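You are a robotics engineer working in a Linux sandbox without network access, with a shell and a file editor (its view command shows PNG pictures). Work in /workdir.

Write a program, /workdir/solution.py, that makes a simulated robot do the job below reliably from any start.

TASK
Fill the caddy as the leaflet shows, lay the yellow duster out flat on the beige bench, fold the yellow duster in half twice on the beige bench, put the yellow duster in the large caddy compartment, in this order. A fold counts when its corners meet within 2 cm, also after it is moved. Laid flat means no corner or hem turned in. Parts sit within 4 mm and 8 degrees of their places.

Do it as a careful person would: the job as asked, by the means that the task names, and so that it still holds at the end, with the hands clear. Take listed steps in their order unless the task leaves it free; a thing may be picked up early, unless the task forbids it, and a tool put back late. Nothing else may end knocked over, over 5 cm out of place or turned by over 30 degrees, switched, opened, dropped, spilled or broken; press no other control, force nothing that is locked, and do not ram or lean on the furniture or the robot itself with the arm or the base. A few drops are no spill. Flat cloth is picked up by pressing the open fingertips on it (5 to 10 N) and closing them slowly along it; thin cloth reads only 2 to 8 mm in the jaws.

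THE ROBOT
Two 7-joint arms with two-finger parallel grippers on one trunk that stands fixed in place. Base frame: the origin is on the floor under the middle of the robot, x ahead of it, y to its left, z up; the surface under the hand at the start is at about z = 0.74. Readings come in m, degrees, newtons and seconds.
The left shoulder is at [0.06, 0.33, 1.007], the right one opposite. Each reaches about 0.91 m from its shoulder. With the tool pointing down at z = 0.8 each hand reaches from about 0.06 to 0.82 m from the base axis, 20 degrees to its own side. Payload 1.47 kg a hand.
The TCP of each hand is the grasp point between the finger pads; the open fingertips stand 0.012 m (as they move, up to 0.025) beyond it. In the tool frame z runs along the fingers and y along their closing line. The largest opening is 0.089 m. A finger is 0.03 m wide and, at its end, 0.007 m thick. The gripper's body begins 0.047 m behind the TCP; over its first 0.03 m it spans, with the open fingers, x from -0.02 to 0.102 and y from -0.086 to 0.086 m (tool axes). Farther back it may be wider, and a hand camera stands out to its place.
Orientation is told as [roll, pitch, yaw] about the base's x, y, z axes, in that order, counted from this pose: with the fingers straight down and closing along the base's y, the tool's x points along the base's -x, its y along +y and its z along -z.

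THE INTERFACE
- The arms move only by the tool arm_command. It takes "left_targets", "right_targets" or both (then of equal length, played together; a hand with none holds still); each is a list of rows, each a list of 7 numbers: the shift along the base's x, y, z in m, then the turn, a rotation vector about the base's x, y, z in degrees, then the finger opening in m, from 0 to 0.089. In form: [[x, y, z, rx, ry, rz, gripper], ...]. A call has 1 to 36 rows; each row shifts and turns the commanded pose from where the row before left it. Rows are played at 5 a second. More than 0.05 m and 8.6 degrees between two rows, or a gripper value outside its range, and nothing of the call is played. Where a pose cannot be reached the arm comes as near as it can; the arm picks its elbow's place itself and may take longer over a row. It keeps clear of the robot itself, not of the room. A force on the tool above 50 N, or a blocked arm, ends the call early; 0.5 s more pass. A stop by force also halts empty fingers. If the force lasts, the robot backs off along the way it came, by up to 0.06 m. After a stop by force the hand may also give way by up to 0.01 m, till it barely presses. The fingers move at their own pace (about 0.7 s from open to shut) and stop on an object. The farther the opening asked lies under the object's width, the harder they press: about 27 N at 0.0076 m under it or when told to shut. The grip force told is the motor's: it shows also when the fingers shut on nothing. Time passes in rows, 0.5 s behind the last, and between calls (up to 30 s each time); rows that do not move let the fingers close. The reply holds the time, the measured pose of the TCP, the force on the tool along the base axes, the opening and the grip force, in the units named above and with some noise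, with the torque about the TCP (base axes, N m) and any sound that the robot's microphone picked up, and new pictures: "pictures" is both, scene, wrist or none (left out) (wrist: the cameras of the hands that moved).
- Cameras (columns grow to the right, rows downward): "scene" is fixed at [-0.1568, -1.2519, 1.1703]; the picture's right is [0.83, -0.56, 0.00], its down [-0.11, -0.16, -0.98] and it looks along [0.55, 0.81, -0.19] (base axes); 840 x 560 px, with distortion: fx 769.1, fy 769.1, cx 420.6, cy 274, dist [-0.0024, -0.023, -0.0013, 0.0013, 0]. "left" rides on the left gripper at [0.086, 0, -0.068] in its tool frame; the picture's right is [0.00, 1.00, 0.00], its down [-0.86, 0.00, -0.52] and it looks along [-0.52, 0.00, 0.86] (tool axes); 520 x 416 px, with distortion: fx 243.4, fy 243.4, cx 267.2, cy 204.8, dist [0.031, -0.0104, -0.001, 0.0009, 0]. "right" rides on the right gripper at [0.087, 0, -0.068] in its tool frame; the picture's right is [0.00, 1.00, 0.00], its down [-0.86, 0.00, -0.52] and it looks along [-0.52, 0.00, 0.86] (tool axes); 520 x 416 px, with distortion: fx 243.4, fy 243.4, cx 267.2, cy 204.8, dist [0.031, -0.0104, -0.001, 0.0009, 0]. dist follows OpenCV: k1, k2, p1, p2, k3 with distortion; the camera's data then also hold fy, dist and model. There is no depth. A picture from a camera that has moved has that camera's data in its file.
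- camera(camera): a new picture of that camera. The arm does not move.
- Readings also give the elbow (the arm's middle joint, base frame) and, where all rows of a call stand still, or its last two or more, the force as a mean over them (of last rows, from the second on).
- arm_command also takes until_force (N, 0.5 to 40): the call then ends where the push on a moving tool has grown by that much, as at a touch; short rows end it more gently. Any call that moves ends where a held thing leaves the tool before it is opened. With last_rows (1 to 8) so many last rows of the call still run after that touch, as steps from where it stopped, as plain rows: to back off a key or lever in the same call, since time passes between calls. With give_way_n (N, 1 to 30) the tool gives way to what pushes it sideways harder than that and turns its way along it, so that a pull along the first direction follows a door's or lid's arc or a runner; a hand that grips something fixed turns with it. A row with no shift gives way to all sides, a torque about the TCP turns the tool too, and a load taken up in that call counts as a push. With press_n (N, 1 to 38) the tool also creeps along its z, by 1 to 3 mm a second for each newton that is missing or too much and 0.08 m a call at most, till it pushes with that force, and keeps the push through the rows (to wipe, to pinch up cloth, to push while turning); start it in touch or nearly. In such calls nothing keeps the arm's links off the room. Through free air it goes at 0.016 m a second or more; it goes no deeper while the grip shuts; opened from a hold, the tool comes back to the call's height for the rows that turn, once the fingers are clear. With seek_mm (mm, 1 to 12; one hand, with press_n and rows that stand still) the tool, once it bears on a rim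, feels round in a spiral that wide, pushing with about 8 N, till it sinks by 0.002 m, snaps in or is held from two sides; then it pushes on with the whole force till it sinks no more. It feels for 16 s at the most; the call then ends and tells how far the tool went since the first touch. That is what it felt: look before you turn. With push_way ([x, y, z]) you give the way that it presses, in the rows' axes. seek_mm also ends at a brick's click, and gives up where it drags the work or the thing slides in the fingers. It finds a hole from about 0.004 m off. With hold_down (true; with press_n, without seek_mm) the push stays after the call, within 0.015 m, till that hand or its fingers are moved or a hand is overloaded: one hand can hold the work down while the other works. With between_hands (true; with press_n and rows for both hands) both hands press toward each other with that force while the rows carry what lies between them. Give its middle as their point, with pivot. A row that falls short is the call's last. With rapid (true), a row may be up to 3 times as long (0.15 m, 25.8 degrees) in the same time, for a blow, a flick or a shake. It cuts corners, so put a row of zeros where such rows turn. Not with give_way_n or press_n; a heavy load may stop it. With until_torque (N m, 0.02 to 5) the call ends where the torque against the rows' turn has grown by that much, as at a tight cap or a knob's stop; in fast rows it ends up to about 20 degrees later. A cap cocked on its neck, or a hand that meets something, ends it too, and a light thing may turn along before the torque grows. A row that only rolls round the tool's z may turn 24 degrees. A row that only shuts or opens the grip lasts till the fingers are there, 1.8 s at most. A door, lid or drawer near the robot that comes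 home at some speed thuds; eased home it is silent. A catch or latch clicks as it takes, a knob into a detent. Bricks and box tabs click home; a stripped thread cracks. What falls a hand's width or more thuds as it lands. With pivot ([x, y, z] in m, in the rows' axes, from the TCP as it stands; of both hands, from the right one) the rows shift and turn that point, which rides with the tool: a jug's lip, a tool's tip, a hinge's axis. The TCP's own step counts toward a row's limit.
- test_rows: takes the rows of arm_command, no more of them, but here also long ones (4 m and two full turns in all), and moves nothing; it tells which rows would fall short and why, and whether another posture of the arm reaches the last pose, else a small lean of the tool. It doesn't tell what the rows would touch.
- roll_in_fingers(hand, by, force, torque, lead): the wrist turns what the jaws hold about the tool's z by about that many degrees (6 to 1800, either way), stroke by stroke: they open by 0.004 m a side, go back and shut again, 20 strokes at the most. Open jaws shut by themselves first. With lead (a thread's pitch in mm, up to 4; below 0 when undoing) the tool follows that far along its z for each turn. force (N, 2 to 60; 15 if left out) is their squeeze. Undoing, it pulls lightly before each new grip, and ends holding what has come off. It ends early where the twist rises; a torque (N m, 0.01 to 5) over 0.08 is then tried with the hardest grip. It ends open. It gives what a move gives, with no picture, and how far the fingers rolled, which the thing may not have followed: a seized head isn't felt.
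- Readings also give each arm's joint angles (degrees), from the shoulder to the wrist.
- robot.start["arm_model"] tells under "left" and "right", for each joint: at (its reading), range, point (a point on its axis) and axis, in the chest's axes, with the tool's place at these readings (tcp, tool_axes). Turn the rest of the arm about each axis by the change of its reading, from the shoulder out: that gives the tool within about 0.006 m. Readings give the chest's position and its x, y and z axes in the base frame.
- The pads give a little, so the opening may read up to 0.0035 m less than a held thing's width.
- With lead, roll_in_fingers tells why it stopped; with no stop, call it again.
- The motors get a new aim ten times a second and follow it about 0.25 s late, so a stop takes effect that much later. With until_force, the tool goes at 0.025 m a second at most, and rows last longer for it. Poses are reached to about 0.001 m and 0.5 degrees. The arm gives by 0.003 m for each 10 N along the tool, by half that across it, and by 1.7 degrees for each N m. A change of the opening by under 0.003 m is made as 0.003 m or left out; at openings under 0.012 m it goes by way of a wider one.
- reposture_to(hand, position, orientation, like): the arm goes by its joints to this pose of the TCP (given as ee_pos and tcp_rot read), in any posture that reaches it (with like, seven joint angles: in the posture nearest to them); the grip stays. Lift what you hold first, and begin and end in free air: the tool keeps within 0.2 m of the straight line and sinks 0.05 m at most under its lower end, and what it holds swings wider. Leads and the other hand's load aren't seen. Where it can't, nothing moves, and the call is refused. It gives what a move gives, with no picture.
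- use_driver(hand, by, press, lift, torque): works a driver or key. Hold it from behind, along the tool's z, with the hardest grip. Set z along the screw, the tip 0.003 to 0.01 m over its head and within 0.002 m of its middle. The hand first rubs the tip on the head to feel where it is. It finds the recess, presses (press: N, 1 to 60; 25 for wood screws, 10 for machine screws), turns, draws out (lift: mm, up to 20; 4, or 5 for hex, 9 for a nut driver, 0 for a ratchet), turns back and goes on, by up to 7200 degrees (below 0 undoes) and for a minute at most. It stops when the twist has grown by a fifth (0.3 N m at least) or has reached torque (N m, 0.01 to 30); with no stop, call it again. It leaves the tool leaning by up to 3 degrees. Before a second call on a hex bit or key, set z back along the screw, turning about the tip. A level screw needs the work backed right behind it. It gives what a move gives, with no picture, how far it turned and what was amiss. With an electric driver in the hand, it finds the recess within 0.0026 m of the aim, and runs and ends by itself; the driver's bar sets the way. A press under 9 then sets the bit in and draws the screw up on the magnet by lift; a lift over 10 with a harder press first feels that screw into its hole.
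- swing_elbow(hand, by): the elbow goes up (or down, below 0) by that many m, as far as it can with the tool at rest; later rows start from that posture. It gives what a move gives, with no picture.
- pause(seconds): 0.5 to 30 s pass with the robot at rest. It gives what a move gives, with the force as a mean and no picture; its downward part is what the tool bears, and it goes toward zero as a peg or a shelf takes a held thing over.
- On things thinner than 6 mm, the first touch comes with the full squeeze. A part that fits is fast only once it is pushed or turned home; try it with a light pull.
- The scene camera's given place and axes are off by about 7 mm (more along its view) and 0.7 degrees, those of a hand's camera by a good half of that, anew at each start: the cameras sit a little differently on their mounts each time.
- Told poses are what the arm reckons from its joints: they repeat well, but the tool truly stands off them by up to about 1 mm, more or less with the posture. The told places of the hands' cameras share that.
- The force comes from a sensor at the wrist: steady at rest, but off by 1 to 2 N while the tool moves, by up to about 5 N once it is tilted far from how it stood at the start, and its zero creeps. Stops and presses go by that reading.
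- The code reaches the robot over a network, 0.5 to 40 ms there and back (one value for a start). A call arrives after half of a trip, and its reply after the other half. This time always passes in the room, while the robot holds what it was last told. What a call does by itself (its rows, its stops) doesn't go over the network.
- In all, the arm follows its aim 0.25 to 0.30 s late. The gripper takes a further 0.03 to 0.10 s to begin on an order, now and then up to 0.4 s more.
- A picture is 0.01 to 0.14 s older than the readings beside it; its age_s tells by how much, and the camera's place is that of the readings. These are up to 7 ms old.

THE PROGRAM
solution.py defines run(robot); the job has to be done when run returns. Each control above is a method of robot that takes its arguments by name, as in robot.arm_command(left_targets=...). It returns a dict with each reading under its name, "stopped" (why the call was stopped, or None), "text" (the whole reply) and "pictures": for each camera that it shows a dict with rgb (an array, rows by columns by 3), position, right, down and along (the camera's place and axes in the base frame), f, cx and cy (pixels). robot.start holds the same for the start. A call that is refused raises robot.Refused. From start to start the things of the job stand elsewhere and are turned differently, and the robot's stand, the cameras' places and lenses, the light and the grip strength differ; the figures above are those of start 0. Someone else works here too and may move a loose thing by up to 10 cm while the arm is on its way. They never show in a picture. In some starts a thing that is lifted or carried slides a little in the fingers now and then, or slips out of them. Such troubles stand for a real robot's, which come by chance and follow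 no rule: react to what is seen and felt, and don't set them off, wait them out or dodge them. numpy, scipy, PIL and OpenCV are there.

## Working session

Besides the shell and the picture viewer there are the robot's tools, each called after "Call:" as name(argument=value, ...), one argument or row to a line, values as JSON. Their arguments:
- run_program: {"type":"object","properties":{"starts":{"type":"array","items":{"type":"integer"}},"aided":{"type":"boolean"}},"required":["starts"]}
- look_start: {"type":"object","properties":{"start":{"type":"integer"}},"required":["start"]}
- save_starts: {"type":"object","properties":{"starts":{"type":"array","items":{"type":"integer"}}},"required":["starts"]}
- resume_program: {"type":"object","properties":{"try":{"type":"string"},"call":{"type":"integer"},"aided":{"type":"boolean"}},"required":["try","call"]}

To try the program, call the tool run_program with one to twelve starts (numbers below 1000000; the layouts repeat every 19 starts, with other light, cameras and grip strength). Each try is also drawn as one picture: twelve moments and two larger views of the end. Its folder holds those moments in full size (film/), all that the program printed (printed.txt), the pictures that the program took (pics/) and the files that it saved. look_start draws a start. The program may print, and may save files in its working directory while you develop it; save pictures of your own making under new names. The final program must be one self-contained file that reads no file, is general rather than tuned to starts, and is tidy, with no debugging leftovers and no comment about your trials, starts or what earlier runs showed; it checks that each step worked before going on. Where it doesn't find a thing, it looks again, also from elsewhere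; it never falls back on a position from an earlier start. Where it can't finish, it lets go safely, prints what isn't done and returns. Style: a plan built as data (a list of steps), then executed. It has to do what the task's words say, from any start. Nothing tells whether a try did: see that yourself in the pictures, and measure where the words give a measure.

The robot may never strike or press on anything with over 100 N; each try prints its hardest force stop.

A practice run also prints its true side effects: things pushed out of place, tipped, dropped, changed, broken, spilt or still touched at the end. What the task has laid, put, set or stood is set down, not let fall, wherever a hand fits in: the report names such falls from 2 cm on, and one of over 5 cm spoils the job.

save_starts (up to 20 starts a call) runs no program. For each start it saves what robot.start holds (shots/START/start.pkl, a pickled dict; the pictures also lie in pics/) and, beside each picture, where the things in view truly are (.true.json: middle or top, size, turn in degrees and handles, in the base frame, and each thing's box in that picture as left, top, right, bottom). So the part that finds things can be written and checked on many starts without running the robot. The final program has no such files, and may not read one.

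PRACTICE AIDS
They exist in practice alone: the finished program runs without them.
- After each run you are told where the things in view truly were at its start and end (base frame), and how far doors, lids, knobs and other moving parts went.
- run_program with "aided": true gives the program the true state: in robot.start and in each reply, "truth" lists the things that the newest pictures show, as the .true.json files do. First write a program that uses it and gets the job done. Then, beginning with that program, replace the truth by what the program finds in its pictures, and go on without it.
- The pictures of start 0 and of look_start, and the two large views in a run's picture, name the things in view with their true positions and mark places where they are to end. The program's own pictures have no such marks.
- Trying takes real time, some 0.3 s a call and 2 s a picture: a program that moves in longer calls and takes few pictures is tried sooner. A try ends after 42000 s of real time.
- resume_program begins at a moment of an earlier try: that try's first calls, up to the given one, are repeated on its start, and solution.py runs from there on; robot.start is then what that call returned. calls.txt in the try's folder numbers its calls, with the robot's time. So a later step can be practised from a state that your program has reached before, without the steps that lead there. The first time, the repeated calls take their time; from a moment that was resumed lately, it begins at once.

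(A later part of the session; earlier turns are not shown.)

```bash
cd /workdir && cat src/35_fallen.py src/40_grips.py src/45_rescue.py
```

```text
# ---------------------------------------------------------------- finding a fallen part

def ramp(values, low, high):
    return np.clip((values - low) / (high - low), 0, 1)


def whiteness(view, bench):
    """For each pixel, from 0 to 1, how surely it is white; `bench` are points that mostly lie on bare bench."""
    pixels = view.project(bench)
    tints = np.log(view.smooth + 4) @ np.array([(1, -1, 0), (-1, 0, 1), (0, 1, 0)], np.float32).T
    samples = view.sample(tints, pixels)[view.shows(pixels)]
    samples = samples[(abs(samples[:, 0] - 0.1) < 0.16) & (abs(samples[:, 0] + samples[:, 1] + 0.22) < 0.14)]
    redder, bluer, brighter = np.moveaxis(tints - np.median([*samples, (0.1, -0.32, 4.7)], 0), 2, 0)
    bright = np.float32(ramp(bluer, 0.03, 0.11) * ramp(redder, 0.12, 0.04) * ramp(brighter, -1.2, -0.8))
    core, disc = np.float32(bright * ramp(redder, -0.3, -0.15)), np.ones((3, 3), np.uint8)
    ridges = ramp(cv2.morphologyEx(tints[..., 2], cv2.MORPH_TOPHAT, disc, iterations=4), 0.05, 0.15)
    core = np.maximum(cv2.morphologyEx(core, cv2.MORPH_OPEN, disc, iterations=2), core * ridges)
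    return np.minimum(cv2.dilate(core, disc), bright * ramp(redder, -0.6, -0.3))


class Locator:
    """Finds how a part lies by laying its surface over its colours in several views."""

    def __init__(self, shape, views, caddy, bench):
        self.shape, self.views, self.caddy = shape, views, caddy
        self.images = [self.evidence(view, bench) for view in views]
        self.points, self.normals = shape.skin()
        self.white = shape.white(self.points[:, 0], self.points[:, 2])
        self.random = np.random.default_rng(0)

    def evidence(self, view, bench):
        """For each pixel: how white it is, how much it has the shape's own colour, and how much neither."""
        over_bench = view.silhouette([bench], 0)
        own = view.share(self.shape.colour) * (self.shape.colour is not BRIGHT)
        white = np.minimum(whiteness(view, bench), 1 - own)
        rest = (1 - white - own) * np.where(self.shape.colour is BRIGHT, over_bench, 1)
        return np.float32(np.dstack([white * over_bench, own, rest]) * view.clear[..., None])

    def behind_caddy(self, points, eye):
        local, eye = self.caddy.local(points), self.caddy.local(eye)
        at_rim = local + (eye - local) * np.maximum((CADDY_RIM - local[..., 2:]) / (eye[2] - local[..., 2:]), 0)
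        return np.all(abs(local[..., :2]) < CADDY_HALF, -1) != np.all(abs(at_rim[..., :2]) < CADDY_HALF, -1)

    def scores(self, middles, turns, images, every=1):
        """For each lie, the areas seen in right and in wrong colours. Upright faces mirror the colours round them."""
        points = (self.points[::every] - self.shape.middle) @ turns.transpose(0, 2, 1) + middles[:, None]
        normals, right, wrong = self.normals[::every] @ turns.transpose(0, 2, 1), 1e-9, 0.0
        lit = ramp(normals[..., 2] / np.linalg.norm(normals, axis=2), 0.1, 0.6)
        is_white = self.white[::every]
        for view, image in zip(self.views, images):
            sight = view.eye - middles
            areas = np.maximum(normals @ sight[..., None], 0)[..., 0] / np.linalg.norm(sight, axis=1)[:, None]
            areas[self.behind_caddy(points, view.eye)] = 0
            white, own, rest = np.moveaxis(view.sample(image, view.project(points)), 2, 0)
            right = right + (areas * np.where(is_white, white + 0.6 * own, own + 0.3 * white)).sum(1)
            wrong = wrong + (areas * rest * np.maximum(lit, np.where(is_white, 0.05, 0.5))).sum(1)
        return right, wrong + (right + wrong) * np.maximum(BENCH - 0.001 - points[..., 2].min(1), 0) / 0.03

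    def seeds(self, region):
        """Places in the region, the more of them where all views show the part's colours."""
        points = np.array([region + UP * height for height in np.arange(0.005, 0.1, 0.01)])
        suits = np.array([view.sample(cv2.dilate(image @ np.float32((1, 1, -1)), None), view.project(points))
                          * ~self.behind_caddy(points, view.eye) for view, image in zip(self.views, self.images)])
        chance = ndimage.gaussian_filter(np.maximum(suits.sum(0) - 1, 0), (0.5, 1.5, 1.5)).ravel() ** 3 + 1e-12
        return points.reshape(-1, 3)[self.random.choice(len(chance), 2000, p=chance / chance.sum())]

    def improve(self, middles, turns, kept, size):
        """Keeps so many of the best lies and tries changes of about that size on each."""
        images = [cv2.GaussianBlur(image, (0, 0), max(400 * size, 0.8)) for image in self.images]

        def merits():
            right, wrong = self.scores(middles, turns, images, 5 if size > 0.004 else 1)
            return right - wrong * min(0.002 / size, 1)

        best, firsts = np.argsort(-merits())[:kept], np.arange(kept) * 24
        for _ in range(12):
            steps = self.random.normal(size=(kept * 24, 6)) * self.random.random((kept * 24, 6)) ** 2 * 2 * size
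            spins = turn(steps[:, 3:] * 1500)
            steps[firsts], spins[firsts], spins[firsts + 1] = 0, np.eye(3), turn(AHEAD * 180)
            middles, turns = np.repeat(middles[best], 24, 0) + steps[:, :3], np.repeat(turns[best], 24, 0) @ spins
            best = firsts + merits().reshape(kept, 24).argmax(1)
        return middles[best], turns[best]

    def find(self, region):
        """The best lie in the region; None unless enough surface is seen, and nearly all of it in the right colours."""
        middles = self.seeds(region)
        turns = Rotation.from_quat(self.random.normal(size=(len(middles), 4))).as_matrix()
        for kept, size in ((32, 0.012), (16, 0.006), (6, 0.003), (3, 0.0015), (2, 0.0008)):
            middles, turns = self.improve(middles, turns, kept, size)
        right, wrong = self.scores(middles, turns, self.images)
        best = np.argmax(right - wrong)
        log('LOCATE',round(right[best]*1e4),round(right[best]/(right+wrong)[best],2),middles[best],round(math.degrees(math.acos(turns[best][2,2]))))  #DEV
        found = right[best] > max(0.001, 2 * wrong[best])
        return Lie(middles[best], turns[best], self.shape.middle) if found else None


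# ---------------------------------------------------------------- choosing a grip

@dataclass(frozen=True)
class Jaws:
    """The width that is gripped, the opening to come to it with, and the opening that holds it."""
    width: float
    approach: float
    shut: float


@dataclass(eq=False)
class Part:
    """One part of the kit: its place in the caddy's frame, and its grips from above as (offset, depth)."""
    name: str
    shape: Shape
    home: Pose
    jaws: Jaws
    grips: tuple

    def turned_to(self, pose):
        """The poses that are as good as the given one."""
        return [pose, pose.then(Pose(0, 0, 180))] if self.shape.colour is BRIGHT else [pose]


FACES, EDGES, NECK = Jaws(0.003, 0.014, 0.0), Jaws(0.044, 0.056, 0.0), Jaws(0.028, 0.05, 0.0)
LONG = Part("long divider", LONG_DIVIDER, Pose(0, -0.046, 90), FACES,
            ((0.0, 0.026), (0.012, 0.026), (0.025, 0.02), (0.04, 0.02), (0.06, 0.026)))
FAR = Part("far short divider", SHORT_DIVIDER, Pose(0.034, -0.101, 0), FACES,
           ((0.0, 0.026), (0.012, 0.026), (0.024, 0.026)))
NEAR = replace(FAR, name="near short divider", home=Pose(-0.034, -0.101, 0))
PAD = Part("sponge", SPONGE, Pose(-0.0678, -0.1003, 0, 0.003), Jaws(0.03, 0.046, 0.014),
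           ((0.0, 0.024), (0.012, 0.024), (0.024, 0.024)))
CLEANER = Part("cream cleaner", CREAM, Pose(0, -0.1003, 0, 0.003), NECK, ((0.0, 0.028),))
SPRAYER = Part("glass spray", SPRAY, Pose(0.0678, -0.1003, 0, 0.003), NECK, ((0.0, 0.035),))
DIVIDERS, LOOSE = (LONG, FAR, NEAR), (PAD, CLEANER, SPRAYER)


@dataclass
class Grip:
    """The tool's pose in the frame of the part that it holds."""
    point: np.ndarray
    axes: np.ndarray
    jaws: Jaws
    cost: float = 0.0

    def on(self, pose, lift=0.0):
        return pose.world(self.point) + UP * lift, pose.axes @ self.axes

    def holding(self, points, place, axes):
        """Where the part's points are with the tool at that pose."""
        return (points - self.point) @ self.axes @ axes.T + place


def grips_of(part):
    """All ways to take a standing part from above."""
    yaws = range(0, 360, 15) if part.shape.round else (90, 270)
    for yaw, pitch, (offset, depth) in product(yaws, (0, 10, -10, 20, -20, 30, -30), part.grips):
        axes = tool(yaw, pitch)
        for y in {offset, -offset}:
            point = vec(0.0, y, part.shape.top - depth + 0.006) - (tip_length(part.jaws.width) - 0.006) * axes[:, 2]
            yield Grip(point, axes, part.jaws, abs(pitch) / 10 + offset / 0.02)


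def room_for(grip, pose, obstacles):
    """The least gap between the obstacles and the gripper on its way down to the grip, less a margin for tall ones."""
    near = obstacles[np.linalg.norm((obstacles - pose.world(grip.point))[:, :2], axis=1) < 0.19]
    margins = 0.004 * (near[:, 2] > SPONGE.top + 0.004)
    return min((gripper_gaps(*grip.on(pose, up), grip.jaws.approach, near) - margins).min(initial=1.0)
               for up in (0.0, 0.03, 0.06))


def carrying_lift(hands, part, grip, start, goal, obstacles):
    """The least lift at which part and gripper pass well clear of all obstacles; or None."""
    tree = cKDTree(obstacles)

    def clear(joints):
        points, _, axes = hands.arm[LEFT].forward(joints)
        return (tree.query(grip.holding(part.shape.body, points[7], axes))[0].min() > 0.025
                and gripper_gaps(points[7], axes, grip.jaws.width, obstacles).min() > 0.015)

    for lift in (0.09, 0.12, 0.15, 0.175):
        ends = [hands.posture(LEFT, *grip.on(pose, lift), grip.jaws.approach) for pose in (start, goal)]
        if all(joints is not None for joints in ends):
            route = hands.route(LEFT, *ends, grip.jaws.width)
            if all(map(clear, np.concatenate([np.linspace(*leg, 12) for leg in zip(route, route[1:])]))):
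                return lift
    return None


def choose_grip(hands, part, start, goals, obstacles):
    """The best grip that takes the part from its start to one of the goals, that goal and the lift; or None."""
    options, tall = [], obstacles[obstacles[:, 2] > CADDY_RIM + 0.005]
    for grip in grips_of(part):
        room = room_for(grip, start, tall if part in DIVIDERS else obstacles)
        for goal in goals if room > 0.001 else []:
            least, cost = min(room, room_for(grip, goal, tall)), grip.cost
            for place, axes in (grip.on(start), grip.on(goal)):
                wrist = abs((yaw_and_lean(axes)[0] - hands.arm[LEFT].outward(place)) % 360 - 180)
                cost += wrist / 180 + max(wrist - 140, 0) / 10
            if least > 0.001:
                options.append((cost + max(0.008 - least, 0) / 0.002, grip, goal))
    for _, grip, goal in sorted(options, key=lambda option: option[0]):
        if all(hands.posture(LEFT, *grip.on(pose), grip.jaws.approach) is not None for pose in (goal, start)):
            lift = carrying_lift(hands, part, grip, start, goal, obstacles)
            if lift:
                return grip, goal, lift
    return None


# ---------------------------------------------------------------- planning how to stand a fallen part up

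def holds_of(shape):
    """Where a shape can be held: closing line, jaws, point between the pads, the tips' reaches past it, and a cost."""
    if shape.round:
        body = Jaws(0.049, 0.068, 0.0)
        return [(heading(roll), jaws, UP * (BENCH + height), (0.012, 0.005), cost) for roll in range(0, 180, 15)
                for jaws, height, cost in ((body, 0.06, 0), (body, 0.075, 0.3), (body, 0.035, 1), (NECK, 0.128, 2))]
    if shape is SPONGE:
        return [(closing, jaws, shape.middle + (0, y, 0), (0.012, 0.005, -0.002), cost + abs(y) / 0.03)
                for closing, jaws, offsets, cost in ((AHEAD, PAD.jaws, (0, -0.02, 0.02), 0),
                                                     (UP, Jaws(0.06, 0.078, 0.042), (0, -0.02, 0.02), 0),
                                                     (ACROSS, Jaws(0.084, OPEN, 0.066), (0,), 2)) for y in offsets]
    offsets = [y for y in (0, -0.025, 0.025, -0.05, 0.05, -0.075, 0.075) if abs(y) < shape.body[:, 1].max() - 0.015]
    return [(closing, jaws, shape.middle + (0, y, 0), reaches, cost + abs(y) / 0.04) for y in offsets
            for closing, jaws, reaches, cost in ((AHEAD, replace(FACES, approach=0.024), (0.004, -0.006), 0),
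                                                 (UP, EDGES, (-0.001,), 3))]


def free_length(shape, grip):
    """How far a divider that is held by its edges stands out on the side away from the camera."""
    return shape.body[:, 1].max() + grip.point[1] * grip.axes[1, 0]


def grips_on(shape, lie):
    """All ways to take a shape as it lies with the tool no more than about half-way from upright to level."""
    for (closing, jaws, point, reaches, cost), side in product(holds_of(shape), (1, -1)):
        square = AHEAD if closing[2] else UP
        for ahead in turn(np.outer(np.arange(0, 360, 180 if jaws is EDGES else 15), closing)) @ square:
            downward = -lie.axes[2] @ ahead
            for rank, reach in enumerate(reaches if downward > 0.6 else ()):
                axes = np.column_stack([np.cross(side * closing, ahead), side * closing, ahead])
                grip = Grip(point + (reach - tip_length(jaws.width)) * ahead, axes, jaws,
                            cost + 0.5 * rank + 2 * (1 - downward) + 3 * abs(lie.axes[2] @ closing))
                if jaws is not EDGES or free_length(shape, grip) > 0.068:
                    yield grip


def stances(shape):
    """The ways in which a shape rests on the bench, as its axes, in groups from standing to lying."""
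    if shape.round:
        return [[np.eye(3)], [turn(AHEAD * 90) @ turn(UP * roll) for roll in range(0, 360, 15)]]
    upright, on_end = (list(turn(np.outer(angles, AHEAD))) for angles in ((0, 180), (90, 270)))
    flat = [turn((0, angle, 0)) for angle in (90, 270)]
    return [upright, on_end, flat] if shape is SPONGE else [upright, flat]


def resting(shape, axes, spot):
    """The shape with those axes, at rest on a level spot."""
    return Lie(spot - UP * ((shape.body - shape.middle) @ axes[2]).min(), axes, shape.middle)


def stance_of(shape, lie, slack):
    """The number of the stance within so many degrees of which the shape lies, and its axes set level; or None."""
    for number, group in enumerate(stances(shape)):
        up = level(lie.axes[2]) if shape.round and number else max((axes[2] for axes in group), key=lie.axes[2].dot)
        if up @ lie.axes[2] > math.cos(math.radians(slack)):
            return number, lie.axes @ turn(np.degrees(np.cross(lie.axes[2], up)))
    return None, lie.axes


def standing(shape, lie):
    """The pose of a shape that stands upright, or upside down if that is the same."""
    return Pose(*lie.middle[:2], bearing(lie.axes[:, 0]), lie.middle[2] - shape.middle[2])


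class Rescue:
    """Plans the moves by which a part gets to stand on a free spot."""

    def __init__(self, hands, scene, part, shunned=None):
        self.hands, self.scene, self.part, self.shape, self.shunned = hands, scene, part, part.shape, shunned
        self.firm = np.concatenate([scene.obstacles(part), scene.caddy.world(RIBS)])
        self.obstacles = np.concatenate([self.firm, scene.cloth])
        self.tree = cKDTree(self.obstacles)
        self.spots = scene.free_spots(self.obstacles)
        self.patience = 0

    def room(self, grip, lie, obstacles):
        """The least gap round the gripper on its way to the grip, along its own axis; 0 if the arm cannot do it."""
        (place, axes), opening = grip.on(lie), grip.jaws.approach
        heights = np.minimum(*(gripper_corners(place, axes, one)[:, 2] for one in (opening, grip.jaws.width))) - BENCH
        if heights[:16].min() < 0.001 or heights[16:].min() < 0.006:
            return 0.0
        near = obstacles[np.linalg.norm(obstacles - place, axis=1) < 0.3]
        before = place - 0.05 * axes[:, 2]
        room = gripper_gaps(place, axes, opening, lie.world(self.shape.body), 4).min()
        for passed in (place, (place + before) / 2, before, before + UP * 0.04, before + UP * 0.08):
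            room = min(room, gripper_gaps(passed, axes, opening, near).min(initial=1.0))
            if room <= 0:
                return 0.0
        for passed in (place, before):
            joints = self.hands.posture(LEFT, passed, axes, opening)
            if joints is None or self.tree.query(self.hands.arm[LEFT].forward(joints)[0][5])[0] < 0.11:
                return 0.0
        return room

    def picks(self, lie, goal, obstacles):
        """The best grips that take the part as it lies and could also rest it in one of the goal's stances."""
        options = []
        for grip in (grip for grip in grips_on(self.shape, lie) if grip.jaws != self.shunned):
            base = min(goal, key=lambda axes: 2 * abs(axes[2] @ grip.axes[:, 1]) + axes[2] @ grip.axes[:, 2])
            _, slant, upward = base[2] @ grip.axes
            if grip.jaws is EDGES and goal[0][2, 2]:
                options.append((grip.cost, grip, None))
            elif abs(slant) < 0.15 and upward < -0.6:
                options.append((grip.cost + 2 * (1 + upward), grip, base))
        found = []
        for cost, grip, base in sorted(options, key=lambda option: option[0]):
            room = self.room(grip, lie, obstacles)
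            if room > 0.001:
                found.append((cost + max(0.01 - room, 0) / 0.004, grip, base))
            if len(found) == 24:
                break
        return [option[1:] for option in sorted(found, key=lambda option: option[0])]

    def rests(self, grip, base):
        """Yields the lies on free spots in which the part can be left with that grip and stance."""
        for spot, wrist in product(self.spots, (180, 150, 210, 120, 240, 90, 270, 60, 300, 30, 330)):
            yaw = self.hands.arm[LEFT].outward(spot) + wrist - yaw_and_lean(base @ grip.axes)[0]
            lie = resting(self.shape, turn(UP * yaw) @ base, spot)
            body = lie.world(self.shape.body)
            if (self.scene.edge_gap(body).min() > 0.015 and self.tree.query(body)[0].min() > 0.015
                    and self.room(grip, lie, self.obstacles) > 0.005):
                yield lie

    def leads_on(self, lie, stance):
        """Whether the part can be taken further from that lie."""
        self.patience -= 1
        if stance:
            return self.next_move(lie, stance - 1, self.obstacles) is not None
        start, home = standing(self.shape, lie), self.scene.home(self.part)
        return choose_grip(self.hands, self.part, start, self.part.turned_to(home), self.firm) is not None

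    def next_move(self, lie, stance, obstacles):
        """A grip, a lie in that stance and the lift to get there; a grip by the edges comes without these."""
        for grip, base in self.picks(lie, stances(self.shape)[stance], obstacles):
            if base is None:
                return grip, None, 0.0
            for goal in self.rests(grip, base):
                lift = carrying_lift(self.hands, self.part, grip, lie, goal, self.firm)
                if lift and self.patience > 0 and self.leads_on(goal, stance):
                    return grip, goal, lift
                if self.patience <= 0:
                    return None
        return None

    def first_move(self, lie):
        """The move that brings the part nearest to standing, if need be from close by the duster; or None."""
        for obstacles, stance in product((self.obstacles, self.firm), range(len(stances(self.shape)))):
            self.patience = 30
            move = self.next_move(lie, stance, obstacles)
            if move:
                return move
        return None

    def stand_for(self, grip):
        """A lie on a free spot in which a part that is held from above can be stood."""
        for goal in self.rests(grip, np.eye(3)):
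            if self.leads_on(goal, 0):
                return goal
        raise Trouble(f"there is no room to set the {self.part.name} down")

    def drag(self, lie):
        """A touch of the shut fingertips on the part, and the shift that takes it to where it has more room."""
        body = lie.world(self.shape.body)
        hindrances = cKDTree(self.firm[self.firm[:, 2] > min(body[:, 2].max(), BENCH + 0.04), :2])

        def room_after(shift):
            gaps = [np.minimum(hindrances.query(moved[:, :2])[0], self.scene.edge_gap(moved) + 0.01)
                    for moved in (body + shift / 2, body + shift)]
            return -np.exp(-np.concatenate(gaps) / 0.015).sum()

        shift = max((0.04 * heading(angle) for angle in range(0, 360, 15)), key=room_after)
        near = body[np.linalg.norm((body - lie.middle)[:, :2], axis=1) < 0.026]
        spot = at(lie.middle - 0.15 * shift * self.shape.round, near[:, 2].max() + 0.008)
        for lean, yaw in product((0, 15, 30, 40), range(0, 360, 30)):
            axes = leaning(yaw, left_of(level(shift)) * lean)
            place = spot - tip_length(0.0) * axes[:, 2]
            touch = Grip((place - lie.middle) @ lie.axes + lie.own, lie.axes.T @ axes, Jaws(0.0, 0.0, 0.0))
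            if all(self.room(touch, replace(lie, middle=lie.middle + way), self.firm) > 0.003 for way in (0, shift)):
                return touch, shift
        raise Trouble(f"the {self.part.name} lies where it cannot be taken")
```

```bash
cd /workdir && cat src/50_scene.py src/90_plan.py
```

```text
# ---------------------------------------------------------------- keeping track of the kit

class Scene:
    """Where the caddy, the rack and the parts stand or lie, as last seen by the left hand's camera."""

    def __init__(self, hands):
        self.hands = hands
        self.caddy = self.rack = None
        self.where, self.fallen = {}, {}
        self.cloth = np.zeros((0, 3))

    @property
    def edge(self):
        """The x of the bench's near edge."""
        return self.rack.x - RACK_FROM_EDGE

    def edge_gap(self, points):
        """How far the points lie within the bench's near edge and left end."""
        return np.minimum(points[:, 0] - self.edge, self.rack.y + RACK_FROM_END - points[:, 1])

    def bench(self, step):
        """Points on the bench between its near edge and the leaflet."""
        return self.rack.world(grid((0.065, RACK_FROM_END - 0.48), (0.195, 0.48), step, BENCH))

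    def in_caddy(self, points):
        return np.all(abs(self.caddy.local(points)[..., :2]) < CADDY_HALF, -1)

    def ground(self, point):
        """The point on the bench or on the caddy's floor under the given one."""
        return at(point, CADDY_FLOOR if self.in_caddy(point) else BENCH)

    def home(self, part):
        return self.caddy.then(part.home)

    def forget(self, part):
        self.where.pop(part, None)
        self.fallen.pop(part, None)

    def bodies(self, skip):
        return [pose.world(part.shape.body) for part, pose in {**self.where, **self.fallen}.items() if part is not skip]

    def obstacles(self, skip=None):
        return np.concatenate([self.rack.world(LEAFLET), self.rack.world(RACK_BODY), self.caddy.world(CADDY.body),
                               *self.bodies(skip)])

    def free_spots(self, obstacles):
        """The roomiest places on the bench and in the large compartment that are well within reach."""
        spots, chosen = self.bench(0.01).reshape(-1, 3), []
        room = np.minimum(cKDTree(obstacles[:, :2]).query(spots[:, :2])[0], self.edge_gap(spots) + 0.01)
        reach = np.linalg.norm((spots - SHOULDER[LEFT])[:, :2], axis=1)
        merit = np.minimum(room, 0.09) - 0.2 * np.maximum(abs(reach - 0.45) - 0.1, 0) - 0.02 * reach
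        merit[(room < 0.04) | self.in_caddy(spots) & (self.caddy.local(spots)[:, 1] < 0)] = -1
        while len(chosen) < 6 and merit.max() > -1:
            chosen.append(self.ground(spots[merit.argmax()]))
            merit[np.linalg.norm(spots - chosen[-1], axis=1) < 0.07] = -1
        return chosen

    def note_cloth(self, views):
        """Notes where the duster may be: all of the bench beside the caddy that looks yellow or is not seen."""
        points = self.bench(0.012).reshape(-1, 3)
        yellow, count = level_map(views, lambda view: yellowness(view, points), points)
        points = points[((yellow > 0.45) | (count == 0)) & (self.rack.local(points)[:, 1] < -0.17)]
        self.cloth = np.concatenate([points + UP * height for height in (0.005, 0.02, 0.035)])

    def uncovered(self, views, spot=None, skip=None):
        """The views without the loose parts that stand nearer to the camera than the spot."""
        return [view.without([pose.world(part.shape.body) for part, pose in {**self.where, **self.fallen}.items()
                              if part in LOOSE and part is not skip and
                              (spot is None or norm((pose.centre - view.eye)[:2]) < norm((spot - view.eye)[:2]))])
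                for view in views]

    def find_caddy(self, views, slack=None):
        views = self.uncovered(views)
        pose, support = fit_outline(CADDY, views, self.caddy, 14 if slack else 5, slack) if self.caddy else (None, 0)
        if support < 0.6:
            pose = search(CADDY, views, (0.6, 0.35), (0.3, 0.45))
            pose, support = fit_outline(CADDY, views, pose, 14, slack) if pose else (None, 0)
        if support < (0.6 if self.caddy else 0.2):
            return False
        self.where.update({part: pose.then(self.caddy.sees(its_pose))
                           for part, its_pose in self.where.items() if self.in_caddy(its_pose.centre)})
        self.caddy = pose
        return True

    def find_rack(self, views):
        self.rack = search_rack(views, (self.caddy.x - 0.16, self.caddy.y), (0.2, 0.3))
        if self.rack:
            self.hands.wall = self.rack.y + 0.28
            self.where.update((part, self.rack.then(place)) for part, place in zip(DIVIDERS, RACK_PLACES))
        return self.rack is not None

    def follow(self, part, views, reach=5, lifted=False):
        """Refines the part's pose if it is seen standing at about its last known place."""
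        if part not in self.where:
            return False
        pose = self.where[part]
        pose, support = fit_outline(part.shape, self.uncovered(views, pose.centre, part), pose, reach, lifted=lifted)
        log('follow',part.name,len(views),round(support,2),pose,terr(part,pose))  #DEV
        if support > 0.4:
            self.where[part] = pose
        return support > 0.4

    def find(self, part, views):
        """Searches the bench for a loose part that stands."""
        if part is not PAD and PAD in self.where:
            views = [view.without([self.where[PAD].world(SPONGE.body)]) for view in views]
        pose = search(part.shape, views, (self.rack.x + 0.03, self.rack.y - 0.12), (0.2, 0.42))
        if pose is None:
            return False
        pose.lift = self.ground(pose.centre)[2] - BENCH
        pose, support = fit_outline(part.shape, views, pose, 5)
        if support > 0.4:
            self.where[part] = white_side_back(views, pose) if part is PAD else pose
        return support > 0.4

    def locate(self, part, views, region):
        """How the part lies in the region, whichever way up; or None."""
        views = [view.without([self.rack.world(LEAFLET), *self.bodies(part)]) for view in views]
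        return Locator(part.shape, views, self.caddy, self.bench(0.015).reshape(-1, 3)).find(region)

    def study(self, part, near, views=()):
        """Looks closely at a part near a point, and notes how it stands or lies; tells whether it is there."""
        self.forget(part)
        shape, views = part.shape, [*self.close_ups(near, (180, 100, 260, 30, 330)), *views]
        self.find_caddy(views)
        lie = self.locate(part, views, grid(near, (0.08, 0.08), 0.004, BENCH))
        if lie is None:
            return False
        log('STUDY',part.name,tlie(part,lie))  #DEV
        stance, axes = stance_of(shape, lie, 7)
        for height in (self.ground(lie.middle)[2], RACK_TOP) if stance is not None else ():
            rested = resting(shape, axes, at(lie.middle, height))
            if abs(rested.middle[2] - lie.middle[2]) < 0.006:
                lie = rested
                if stance == 0:
                    self.where[part] = standing(shape, lie)
                break
        if not self.follow(part, views, 8):
            self.forget(part)
            self.fallen[part] = lie
        return True

    def close_ups(self, target, wrists):
        """Pictures of the target from several sides, each given by its angle to the arm's outward direction."""
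        out = self.hands.arm[LEFT].outward(target)
        views = [self.hands.look_at(LEFT, target, out + wrist, 35, 0.3) for wrist in wrists]
        return [view for view in views if view]

    def look_around(self):
        """Yields pictures of the caddy and the rack from all sides that the arm can get to."""
        for x, y, z, wrist, pitch in ((-0.05, -0.22, 1.1, 80, 10), (-0.22, -0.15, 1.15, 60, 10),
                                      (0.03, 0, 1.05, 170, 10), (-0.18, 0, 1.2, 170, 31),
                                      (-0.05, 0.12, 1.08, 250, 10), (-0.22, 0.15, 1.15, 300, 10)):
            eye = at(self.caddy.centre + vec(x, y, 0), z)
            eye[1] = min(eye[1], self.hands.wall - 0.05)
            axes = tool(self.hands.arm[LEFT].outward(eye) + wrist, pitch)
            if self.hands.posture(LEFT, eye - axes @ CAMERA_IN_TOOL, axes) is not None:
                yield self.hands.look_from(LEFT, eye - axes @ CAMERA_IN_TOOL, axes)

    def survey(self):
        """Finds the caddy, the rack and the parts, and learns from the caddy how the camera sits on the hand."""
        views = []
        for x, y in ((0.46, 0.33), (0.5, 0.1), (0.56, 0.3)):
            views.append(self.hands.look_from(LEFT, vec(x, y, 1.15), tool(180, CAMERA_TILT)))
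            if self.find_caddy(views):
                break
        else:
            raise Trouble("the caddy was not found")
        for view in self.look_around():
            views.append(view)
            if len(views) >= 3 and not self.rack:
                self.find_caddy(views, slack=(0.004, 0.4))
                self.find_rack(views)
        self.find_caddy(views, slack=(0.003, 0.3))
        views = [view.blank([]) for view in views]
        if not self.find_rack(views):
            raise Trouble("the rack with the dividers was not found")
        log('MOUNT',self.hands.mount[LEFT].tolist(),self.caddy,self.rack)  #DEV
        self.note_cloth(views)
        for part in [part for part in LOOSE if not self.find(part, views)]:
            self.hunt(part)

    def hunt(self, wanted):
        """Looks for a part from all sides, then farther off; other loose parts that have moved are found too."""
        self.hands.rise(LEFT)
        self.hands.grip([LEFT], OPEN)
        views = list(self.look_around())
        self.find_caddy(views)
        self.note_cloth(views)
        moved = [part for part in LOOSE if part in self.where and not self.follow(part, views)]
        for part in moved:
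            self.forget(part)
        for part in dict.fromkeys([wanted, *moved]):
            for x, y in ((0, 0), (0, -0.42), (-0.04, 0.15)):
                if y:
                    views += self.close_ups(self.rack.world((x, y, BENCH)), (180, 90, 300))
                lie = self.locate(part, views, self.bench(0.006))
                if lie and self.study(part, lie.middle, views):
                    break
            else:
                raise Trouble(f"the {part.name} was not found")

    def read_label(self, part):
        """Walks round a bottle until an edge of its label shows well; gives the pictures taken."""
        views, out = [], self.hands.arm[LEFT].outward(self.where[part].centre)
        for wrist in (180, 90, 270, 30, 330, 135, 225):
            view = self.hands.look_at(LEFT, at(self.where[part].centre, BENCH + 0.07), out + wrist, 40, 0.3)
            if view is None:
                continue
            if not self.follow(part, [view], 8):
                raise Lost(f"the {part.name} is not where it was")
            views.append(view)
            pose = self.where[part]
            pose.yaw, strength = label_yaw(part.shape, self.uncovered(views, pose.centre, part), pose)
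            if strength > 0.5 and len(views) > 1:
                break
        return views


# ---------------------------------------------------------------- the job

@dataclass
class Step:
    """One step of the job. Its action checks its own result; if that fails, the job goes back to the step named."""
    name: str
    action: Callable
    again_from: str = None


def make_plan(scene, packer, folder):
    spread = "lay the duster out flat"
    return [Step("find the kit", scene.survey),
            *[Step(f"put the {part.name} in its place", partial(packer.fit, part)) for part in DIVIDERS + LOOSE],
            Step("check the filled caddy", packer.review),
            Step(spread, folder.spread),
            Step("fold the duster in half", folder.halve, again_from=spread),
            Step("fold the duster in half again", folder.quarter, again_from=spread),
            Step("put the duster in the large compartment", folder.stow, again_from=spread),
            Step("check the caddy once more", packer.review)]


def execute(plan, retries=4):
    """Works through the plan; gives the steps that are not done."""
    names, index = [step.name for step in plan], 0
    while index < len(plan):
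        try:
            log('STEP',names[index])  #DEV
            plan[index].action()
            index += 1
        except Trouble as trouble:
            print(f"Could not {names[index]}: {trouble}.")
            if plan[index].again_from is None or retries == 0:
                break
            index, retries = names.index(plan[index].again_from), retries - 1
    return names[index:]


def run(robot):
    hands = Hands(robot)
    scene = Scene(hands)
    hands.park(RIGHT)
    undone = execute(make_plan(scene, Packer(hands, scene), Folder(hands, scene)))
    for hand in HANDS:
        hands.let_go(hand)
        hands.park(hand)
    print("Not done: " + "; ".join(undone) + "." if undone else "The job is done.")
```

```bash
cd /workdir && cat src/60_caddy.py dev/d.py dev/k.py
```

```text
# ---------------------------------------------------------------- filling the caddy

SLOT_SEARCH = ((0, 0, 0), (0.8, 0, 0), (-0.8, 0, 0), (0, 0.7, 0), (0, -0.7, 0), (1.6, 0, 0), (-1.6, 0, 0))
MEETING = Aim(vec(0.42, 0.06, 1.0), tool(-90, -45))


class Packer:
    """Moves the kit's parts with the left hand."""

    def __init__(self, hands, scene):
        self.hands = hands
        self.scene = scene
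        self.shunned = None

    def fit(self, part):
        """Brings the part to its place in the caddy and checks it there."""
        scene, corrections = self.scene, 0
        for _ in range(24):
            try:
                if part in scene.fallen:
                    self.rescue(part)
                elif part not in scene.where:
                    scene.hunt(part)
                elif not self.within(part, 0.015, 25):
                    self.move(part)
                elif self.sits_right(part, corrections):
                    return
                else:
                    corrections += 1
                    (self.correct if part in LOOSE and self.within(part, 0.015, 25) else self.move)(part)
            except Lost as lost:
                print(f"Looking again: {lost}.")
                scene.forget(part)
        raise Trouble(f"the {part.name} is not in its place")

    def review(self):
        """Checks that the loose parts are still in their places, and puts right what is not."""
        self.hands.rise(LEFT)
        self.hands.grip([LEFT], OPEN)
        views = self.views_of(CLEANER)
        for part in [part for part in LOOSE if not (self.measure(part, views) and self.within(part, 0.003, 7))]:
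            self.fit(part)

    def within(self, part, distance, angle):
        miss = self.scene.home(part).sees(self.scene.where[part])
        return norm(miss.centre) < distance and abs(wrap(miss.yaw, 180 if part in DIVIDERS else 360)) < angle

    def views_of(self, part):
        """Pictures of a part's place in the caddy from three sides, by which the caddy is found anew."""
        target = at(self.scene.home(part).centre, BENCH + 0.06)
        out = self.hands.arm[LEFT].outward(target)
        views = self.scene.close_ups(target, (60 - out, 180, 300 - out))
        self.scene.find_caddy(views)
        return views

    def measure(self, part, views):
        """Measures how the part stands at about its last known place; tells whether it does."""
        scene = self.scene
        if not scene.follow(part, views, 8, lifted=part in DIVIDERS):
            return False
        pose = scene.where[part]
        if part.shape.round:
            yaw, strength = label_yaw(part.shape, scene.uncovered(views, pose.centre, part), pose)
            log('label',round(strength,2))  #DEV
            pose.yaw = yaw if strength > 0.2 else pose.yaw
        log('SITS',part.name,scene.home(part).sees(pose),'true',terr(part,tpose('caddy').then(part.home)))  #DEV
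        return True

    def sits_right(self, part, corrections):
        if not self.measure(part, self.views_of(part)):
            raise Lost(f"the {part.name} does not stand where it was put")
        ease = 1.5 if part in DIVIDERS else min(1 + 0.25 * corrections, 1.5)
        return self.within(part, 0.0022 * ease, 4.5 * ease)

    def choose(self, part):
        scene = self.scene
        return choose_grip(self.hands, part, scene.where[part], part.turned_to(scene.home(part)), scene.obstacles(part))

    def move(self, part):
        """Takes a standing part and puts it in its place. One that cannot be taken so is treated as fallen."""
        hands, scene = self.hands, self.scene
        views = scene.read_label(part) if part.shape.round else []
        choice = self.choose(part)
        if choice is None:
            pose = scene.where.pop(part)
            scene.fallen[part] = Lie(pose.world(part.shape.middle), pose.axes, part.shape.middle)
            return
        grip, goal, lift = choice
        log('PLAN',part.name,scene.where[part],goal,lift,grip.point,yaw_and_lean(grip.axes))  #DEV
        self.take(part, grip, lift, views)
        tin(hands,part,grip,'lifted')  #DEV
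        hands.travel(LEFT, *grip.on(goal, lift))
        self.check_hold(part, grip)
        self.put(part, grip, scene.caddy.sees(goal), lift)

    def take(self, part, grip, lift, views):
        hands, scene = self.hands, self.scene
        planned = scene.where[part]
        hands.come_down_to(LEFT, *grip.on(planned, 0.12))
        for up in (0.12, 0.05):
            hands.go(LEFT, Aim(*grip.on(scene.where[part], up)), Aim())
            view = hands.look(LEFT)
            if not scene.follow(part, [view]) or norm(scene.where[part].centre - planned.centre) > 0.008:
                raise Lost(f"the {part.name} is not where it was")
        if views:
            scene.follow(part, [view, *views])
        pose = scene.where[part]
        hands.grip([LEFT], grip.jaws.approach, 4)
        if part in DIVIDERS and room_for(grip, pose, scene.caddy.world(CADDY.body)) < 0.003:
            self.lower(grip, pose, [(0.023, 0.002)], 3.0)
            for opening in (0.024, 0.034, grip.jaws.approach):
                hands.grip([LEFT], opening)
        self.close_on(part, grip, pose)
        self.lift_off(part, grip, pose, lift)

    def close_on(self, part, grip, pose):
        if self.lower(grip, pose, [(0.0, 0.004)], 3.0) > 0.004:
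            raise Lost(f"the fingers do not get down round the {part.name}")
        self.hands.grip([LEFT], grip.jaws.shut, 4)
        tin(self.hands,part,grip,'gripped')  #DEV

    def lift_off(self, part, grip, pose, lift):
        self.scene.forget(part)
        self.hands.shift(LEFT, UP * 0.03, step=0.01)
        self.hands.go(LEFT, Aim(*grip.on(pose, lift)))
        self.check_hold(part, grip)

    def check_hold(self, part, grip, hand=LEFT):
        if self.hands.holds(hand) and self.hands.width(hand) > grip.jaws.width + 0.008:
            self.hands.let_go(hand)
        if not self.hands.holds(hand):
            log('LOST',part.name,self.hands.place(hand),self.hands.width(hand),self.hands.squeeze(hand))  #DEV
            raise Lost(f"the {part.name} is not in the hand")

    def lower(self, grip, pose, stages, force):
        """Lowers the tool through the stages (height, step a row) until it touches; tells its height over the pose."""
        place, axes = grip.on(pose)
        heights = [self.hands.aim[LEFT].place[2] - place[2]]
        self.hands.go(LEFT, Aim(place + UP * heights[0], axes))
        for height, step in stages:
            heights += list(np.linspace(heights[-1], height, max(math.ceil((heights[-1] - height) / step), 0) + 1)[1:])
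        self.hands.go(LEFT, *[Aim(place + UP * height) for height in heights], until_force=force)
        return self.hands.place(LEFT)[2] - place[2]

    def slot_in(self, part, grip, inside):
        """Feels for the slot: first lengthwise past the caddy's rim, then sideways between the ribs."""
        hands, goal = self.hands, self.scene.caddy.then(inside)
        ribs = 0.043 if part is LONG else 0.021
        if part is not LONG:
            off_wall = self.scene.caddy.then(replace(inside, y=inside.y + 0.002))
            self.lower(grip, off_wall, [(0.04, 0.003), (0.034, 0.005)], 2.0)
        for across, along, yaw in SLOT_SEARCH:
            aim = goal.then(Pose(across / 1000, along / 1000, yaw))
            height = self.lower(grip, aim, [(ribs + 0.007, 0.002), (ribs - 0.004, 0.0008)], 2.0)
            if not hands.reading["stopped"]:
                height = self.lower(grip, aim, [(0.01, 0.003), (-0.005, 0.0015)], 4.0)
            log('DOWN',part.name,across,along,yaw,round(height,4),hands.reading['left_torque'])  #DEV
            self.check_hold(part, grip)
            if height < ribs - 0.004:
                return True
            hands.shift(LEFT, UP * (0.007 if part is LONG else 0.004))
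        return False

    def put(self, part, grip, inside, lift):
        hands, scene = self.hands, self.scene
        hands.go(LEFT, Aim(*grip.on(scene.caddy.then(inside), min(lift, 0.1))), Aim())
        view = hands.look(LEFT)
        scene.find_caddy([view.without([grip.holding(part.shape.body, hands.place(LEFT), hands.axes(LEFT))])])
        goal = scene.caddy.then(inside)
        hands.go(LEFT, Aim(*grip.on(goal, 0.068)))
        self.check_hold(part, grip)
        if part in LOOSE:
            self.lower(grip, goal, [(0.016, 0.005), (-0.005, 0.0015)], 2.0)
        elif not self.slot_in(part, grip, inside):
            tin(hands,part,grip,'blocked')  #DEV
            self.lift_off(part, grip, goal, 0.12)
            return self.set_aside(part, grip)
        self.release(part, grip, goal)

    def release(self, part, grip, goal):
        hands = self.hands
        tin(hands,part,grip,'down')  #DEV
        self.check_hold(part, grip)
        hands.grip([LEFT], grip.jaws.width + (0.005 if part is PAD else 0.01))
        hands.shift(LEFT, UP * 0.04, step=0.02)
        hands.go(LEFT, Aim(*grip.on(goal, 0.12), OPEN))
        self.scene.where[part] = goal

    def correct(self, part):
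        """Shifts a loose part that stands nearly right, without lifting it out."""
        choice = self.choose(part)
        if choice is None:
            raise Trouble(f"the {part.name} cannot be reached")
        (grip, goal, _), start = choice, self.scene.where[part]
        self.hands.come_down_to(LEFT, *grip.on(start, 0.06))
        self.hands.grip([LEFT], grip.jaws.approach, 4)
        self.close_on(part, grip, start)
        self.hands.go(LEFT, Aim(*grip.on(start, 0.005)), Aim(*grip.on(goal, 0.005)), step=0.003, spin=4.0)
        self.lower(grip, goal, [(-0.005, 0.001)], 2.0)
        self.release(part, grip, goal)

    def rescue(self, part):
        """Brings a fallen part a move nearer to standing on a free spot."""
        lie, plans = self.scene.fallen[part], Rescue(self.hands, self.scene, part, self.shunned)
        move, self.shunned = plans.first_move(lie), None
        if move is None:
            return self.drag(part, lie, *plans.drag(lie))
        grip, goal, lift = move
        log('RESCUE',part.name,grip.jaws,grip.point,yaw_and_lean(grip.on(lie)[1]),goal and (goal.middle,yaw_and_lean(grip.on(goal)[1])),lift)  #DEV
        if not self.reach_for(grip, lie, 0.006 * (grip.jaws is EDGES)):
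            self.shunned = grip.jaws
            raise Lost(f"the fingers do not get down round the {part.name}")
        if self.hands.reading["stopped"]:
            growth = tip_length(grip.jaws.width) - tip_length(grip.jaws.approach)
            self.hands.shift(LEFT, -growth * self.hands.axes(LEFT)[:, 2])
        self.hands.grip([LEFT], grip.jaws.shut, 4)
        tin(self.hands,part,grip,'gripped')  #DEV
        self.lift_off(part, grip, lie, lift or 0.09)
        tin(self.hands,part,grip,'lifted')  #DEV
        if goal is None:
            return self.set_aside(part, self.hand_over(part, grip))
        self.hands.travel(LEFT, *grip.on(goal, lift))
        self.set_down(part, grip, goal)

    def reach_for(self, grip, lie, beyond):
        """Goes to the grip along the tool's axis, and so much beyond, or to a touch; tells whether it got near."""
        hands, (place, axes) = self.hands, grip.on(lie)
        hands.rise(LEFT)
        hands.grip([LEFT], grip.jaws.approach, 4)
        hands.come_down_to(LEFT, place - 0.05 * axes[:, 2], axes)
        ways = np.concatenate([np.arange(-0.046, -0.015, 0.004), np.linspace(-0.015, beyond, 20)])
        hands.go(LEFT, *[Aim(place + way * axes[:, 2]) for way in ways], until_force=2.5)
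        short = (place - hands.place(LEFT)) @ axes[:, 2]
        log('REACH',round(short,4),hands.reading['stopped'])  #DEV
        if short > 0.009:
            hands.go(LEFT, Aim(place - 0.05 * axes[:, 2]), step=0.01)
        return short <= 0.009

    def drag(self, part, lie, touch, shift):
        """Draws a part along with the shut fingertips."""
        hands = self.hands
        log('DRAG',part.name,shift,yaw_and_lean(touch.on(lie)[1]))  #DEV
        if self.reach_for(touch, lie, 0.022):
            hands.shift(LEFT, shift, step=0.004, press_n=3.0, push_way=[0, 0, -1])
            hands.shift(LEFT, UP * 0.04, step=0.01)
        hands.rise(LEFT)
        hands.grip([LEFT], OPEN)
        self.scene.study(part, lie.middle + shift)

    def hand_over(self, part, grip):
        """The right hand holds a divider by its free end while the left changes from its edges to its faces."""
        hands, shape = self.hands, part.shape
        toward, _, deeper = MEETING.axes.T
        length = free_length(shape, grip)
        middle = MEETING.place + (tip_length(EDGES.width) - 0.003) * deeper
        end, flat = middle - (length - 0.018 + tip_length(FACES.width)) * toward, tool(90, -45)
        upright, flat = flat, turn(toward * -90) @ flat
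        hands.come_down_to(LEFT, MEETING.place, MEETING.axes)
        self.check_hold(part, grip)
        try:
            hands.grip([RIGHT], 0.04)
            hands.come_down_to(RIGHT, end - 0.06 * toward, flat)
            hands.go(RIGHT, Aim(end), step=0.004, until_force=3.0)
            tin(hands,part,grip,'meeting'); peek(hands,'meet'); hands.look(RIGHT)  #DEV
            hands.grip([RIGHT], 0.0, 4)
            self.check_hold(part, grip, RIGHT)
            hands.grip([LEFT], EDGES.approach + 0.006)
            hands.shift(LEFT, -0.06 * deeper, step=0.015)
            hands.move({RIGHT: [Aim(end, upright)], LEFT: [Aim(opening=0.03)]})
            hands.go(LEFT, Aim(middle - (tip_length(FACES.width) - 0.004) * deeper), step=0.004, until_force=3.0)
            hands.grip([LEFT], 0.0, 4)
            peek(hands,'met'); hands.look(RIGHT)  #DEV
            if hands.holds(LEFT):
                hands.grip([RIGHT], 0.03)
            hands.shift(RIGHT, -0.07 * toward, step=0.015)
        finally:
            hands.let_go(RIGHT)
            hands.park(RIGHT)
        height = shape.middle[2] - 0.004 + tip_length(FACES.width)
        grip = Grip(vec(0.0, shape.body[:, 1].max() - length, height), tool(90), FACES)
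        self.check_hold(part, grip)
        tin(hands,part,grip,'handed')  #DEV
        return grip

    def set_aside(self, part, grip):
        """Stands the part in the hand on a free spot, to be taken anew from there."""
        goal = Rescue(self.hands, self.scene, part).stand_for(grip)
        log('ASIDE',part.name,goal.middle,yaw_and_lean(grip.on(goal)[1]))  #DEV
        self.hands.come_down_to(LEFT, *grip.on(goal, 0.09))
        self.set_down(part, grip, goal)

    def set_down(self, part, grip, goal):
        """Sets the part down on a free spot. A divider first settles on its edge between the loosened fingers."""
        hands = self.hands
        self.check_hold(part, grip)
        self.lower(grip, goal, [(0.03, 0.005), (-0.015, 0.0015)], 2.0)
        tin(hands,part,grip,'down')  #DEV
        self.check_hold(part, grip)
        for opening in (0.007, 0.0, 0.007) if part in DIVIDERS else ():
            hands.grip([LEFT], opening)
        hands.grip([LEFT], grip.jaws.approach, 4)
        hands.shift(LEFT, -0.05 * hands.axes(LEFT)[:, 2], step=0.01)
        hands.rise(LEFT)
        hands.grip([LEFT], OPEN)
        self.scene.study(part, goal.middle)
def drop(H,S,P,part,f):
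    views=S.read_label(part) if part.shape.round else []
    ch=P.choose(part)
    if ch is None: log('NOGRIP',part.name); return
    grip,goal,lift=ch; pose=S.where[part]
    P.take(part,grip,lift if f>0.25 else max(0.035,lift*f/0.25),views)
    v=UP*0.003
    if f>0.25:
        s=min((f-0.25)/0.4,1); mid=Pose(*(pose.centre+(goal.centre-pose.centre)*s)[:2],goal.yaw if s>0.5 else pose.yaw)
        H.travel(LEFT,*grip.on(mid,lift)); v=level(goal.centre-pose.centre)*0.012*(s<1)
    if f>0.65:
        H.go(LEFT,Aim(*grip.on(goal,lift+(0.035+0.03*(part in DIVIDERS)-lift)*(f-0.65)/0.35))); v=-UP*0.003
    p=H.aim[LEFT].place
    H.go(LEFT,Aim(p+v),*[Aim(p+v*k,None,grip.jaws.width+0.008) for k in (2,3,4)])
    H.wait([LEFT],3); H.rise(LEFT); H.look(LEFT); S.forget(part)
    log('DROP',part.name,round(f,2),[(np.round(S.caddy.local(TRUTH[n]['centre'])*1000-(0,0,740)).astype(int).tolist(),TRUTH[n]['yaw'],TRUTH[n]['tilt']) for n in tnames(part) if n in TRUTH])
def run(robot):
    H=Hands(robot); S=Scene(H); P=Packer(H,S)
    rng=np.random.default_rng(int(abs(H.place(LEFT)).sum()*1e4)+int(robot.start['pictures']['left']['f']*100))
    H.park(RIGHT); S.survey()
    for part in PARTS_TRIED:
        try:
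            if rng.random()<CHANCE[part in LOOSE] and part in S.where: drop(H,S,P,part,rng.uniform(0.05,F_MAX))
        except Lost: S.forget(part)
        try: P.fit(part); log('FITTED',part.name,round(robot.clock))
        except Exception as e:
            log('FAILED',part.name,repr(e),'' if isinstance(e,Trouble) else _tb.format_exc()); H.let_go(LEFT)
            if part in DIVIDERS: break
    H.park(LEFT)
PARTS_TRIED=DIVIDERS+LOOSE; CHANCE=(0.6,0.7); F_MAX=0.9
```

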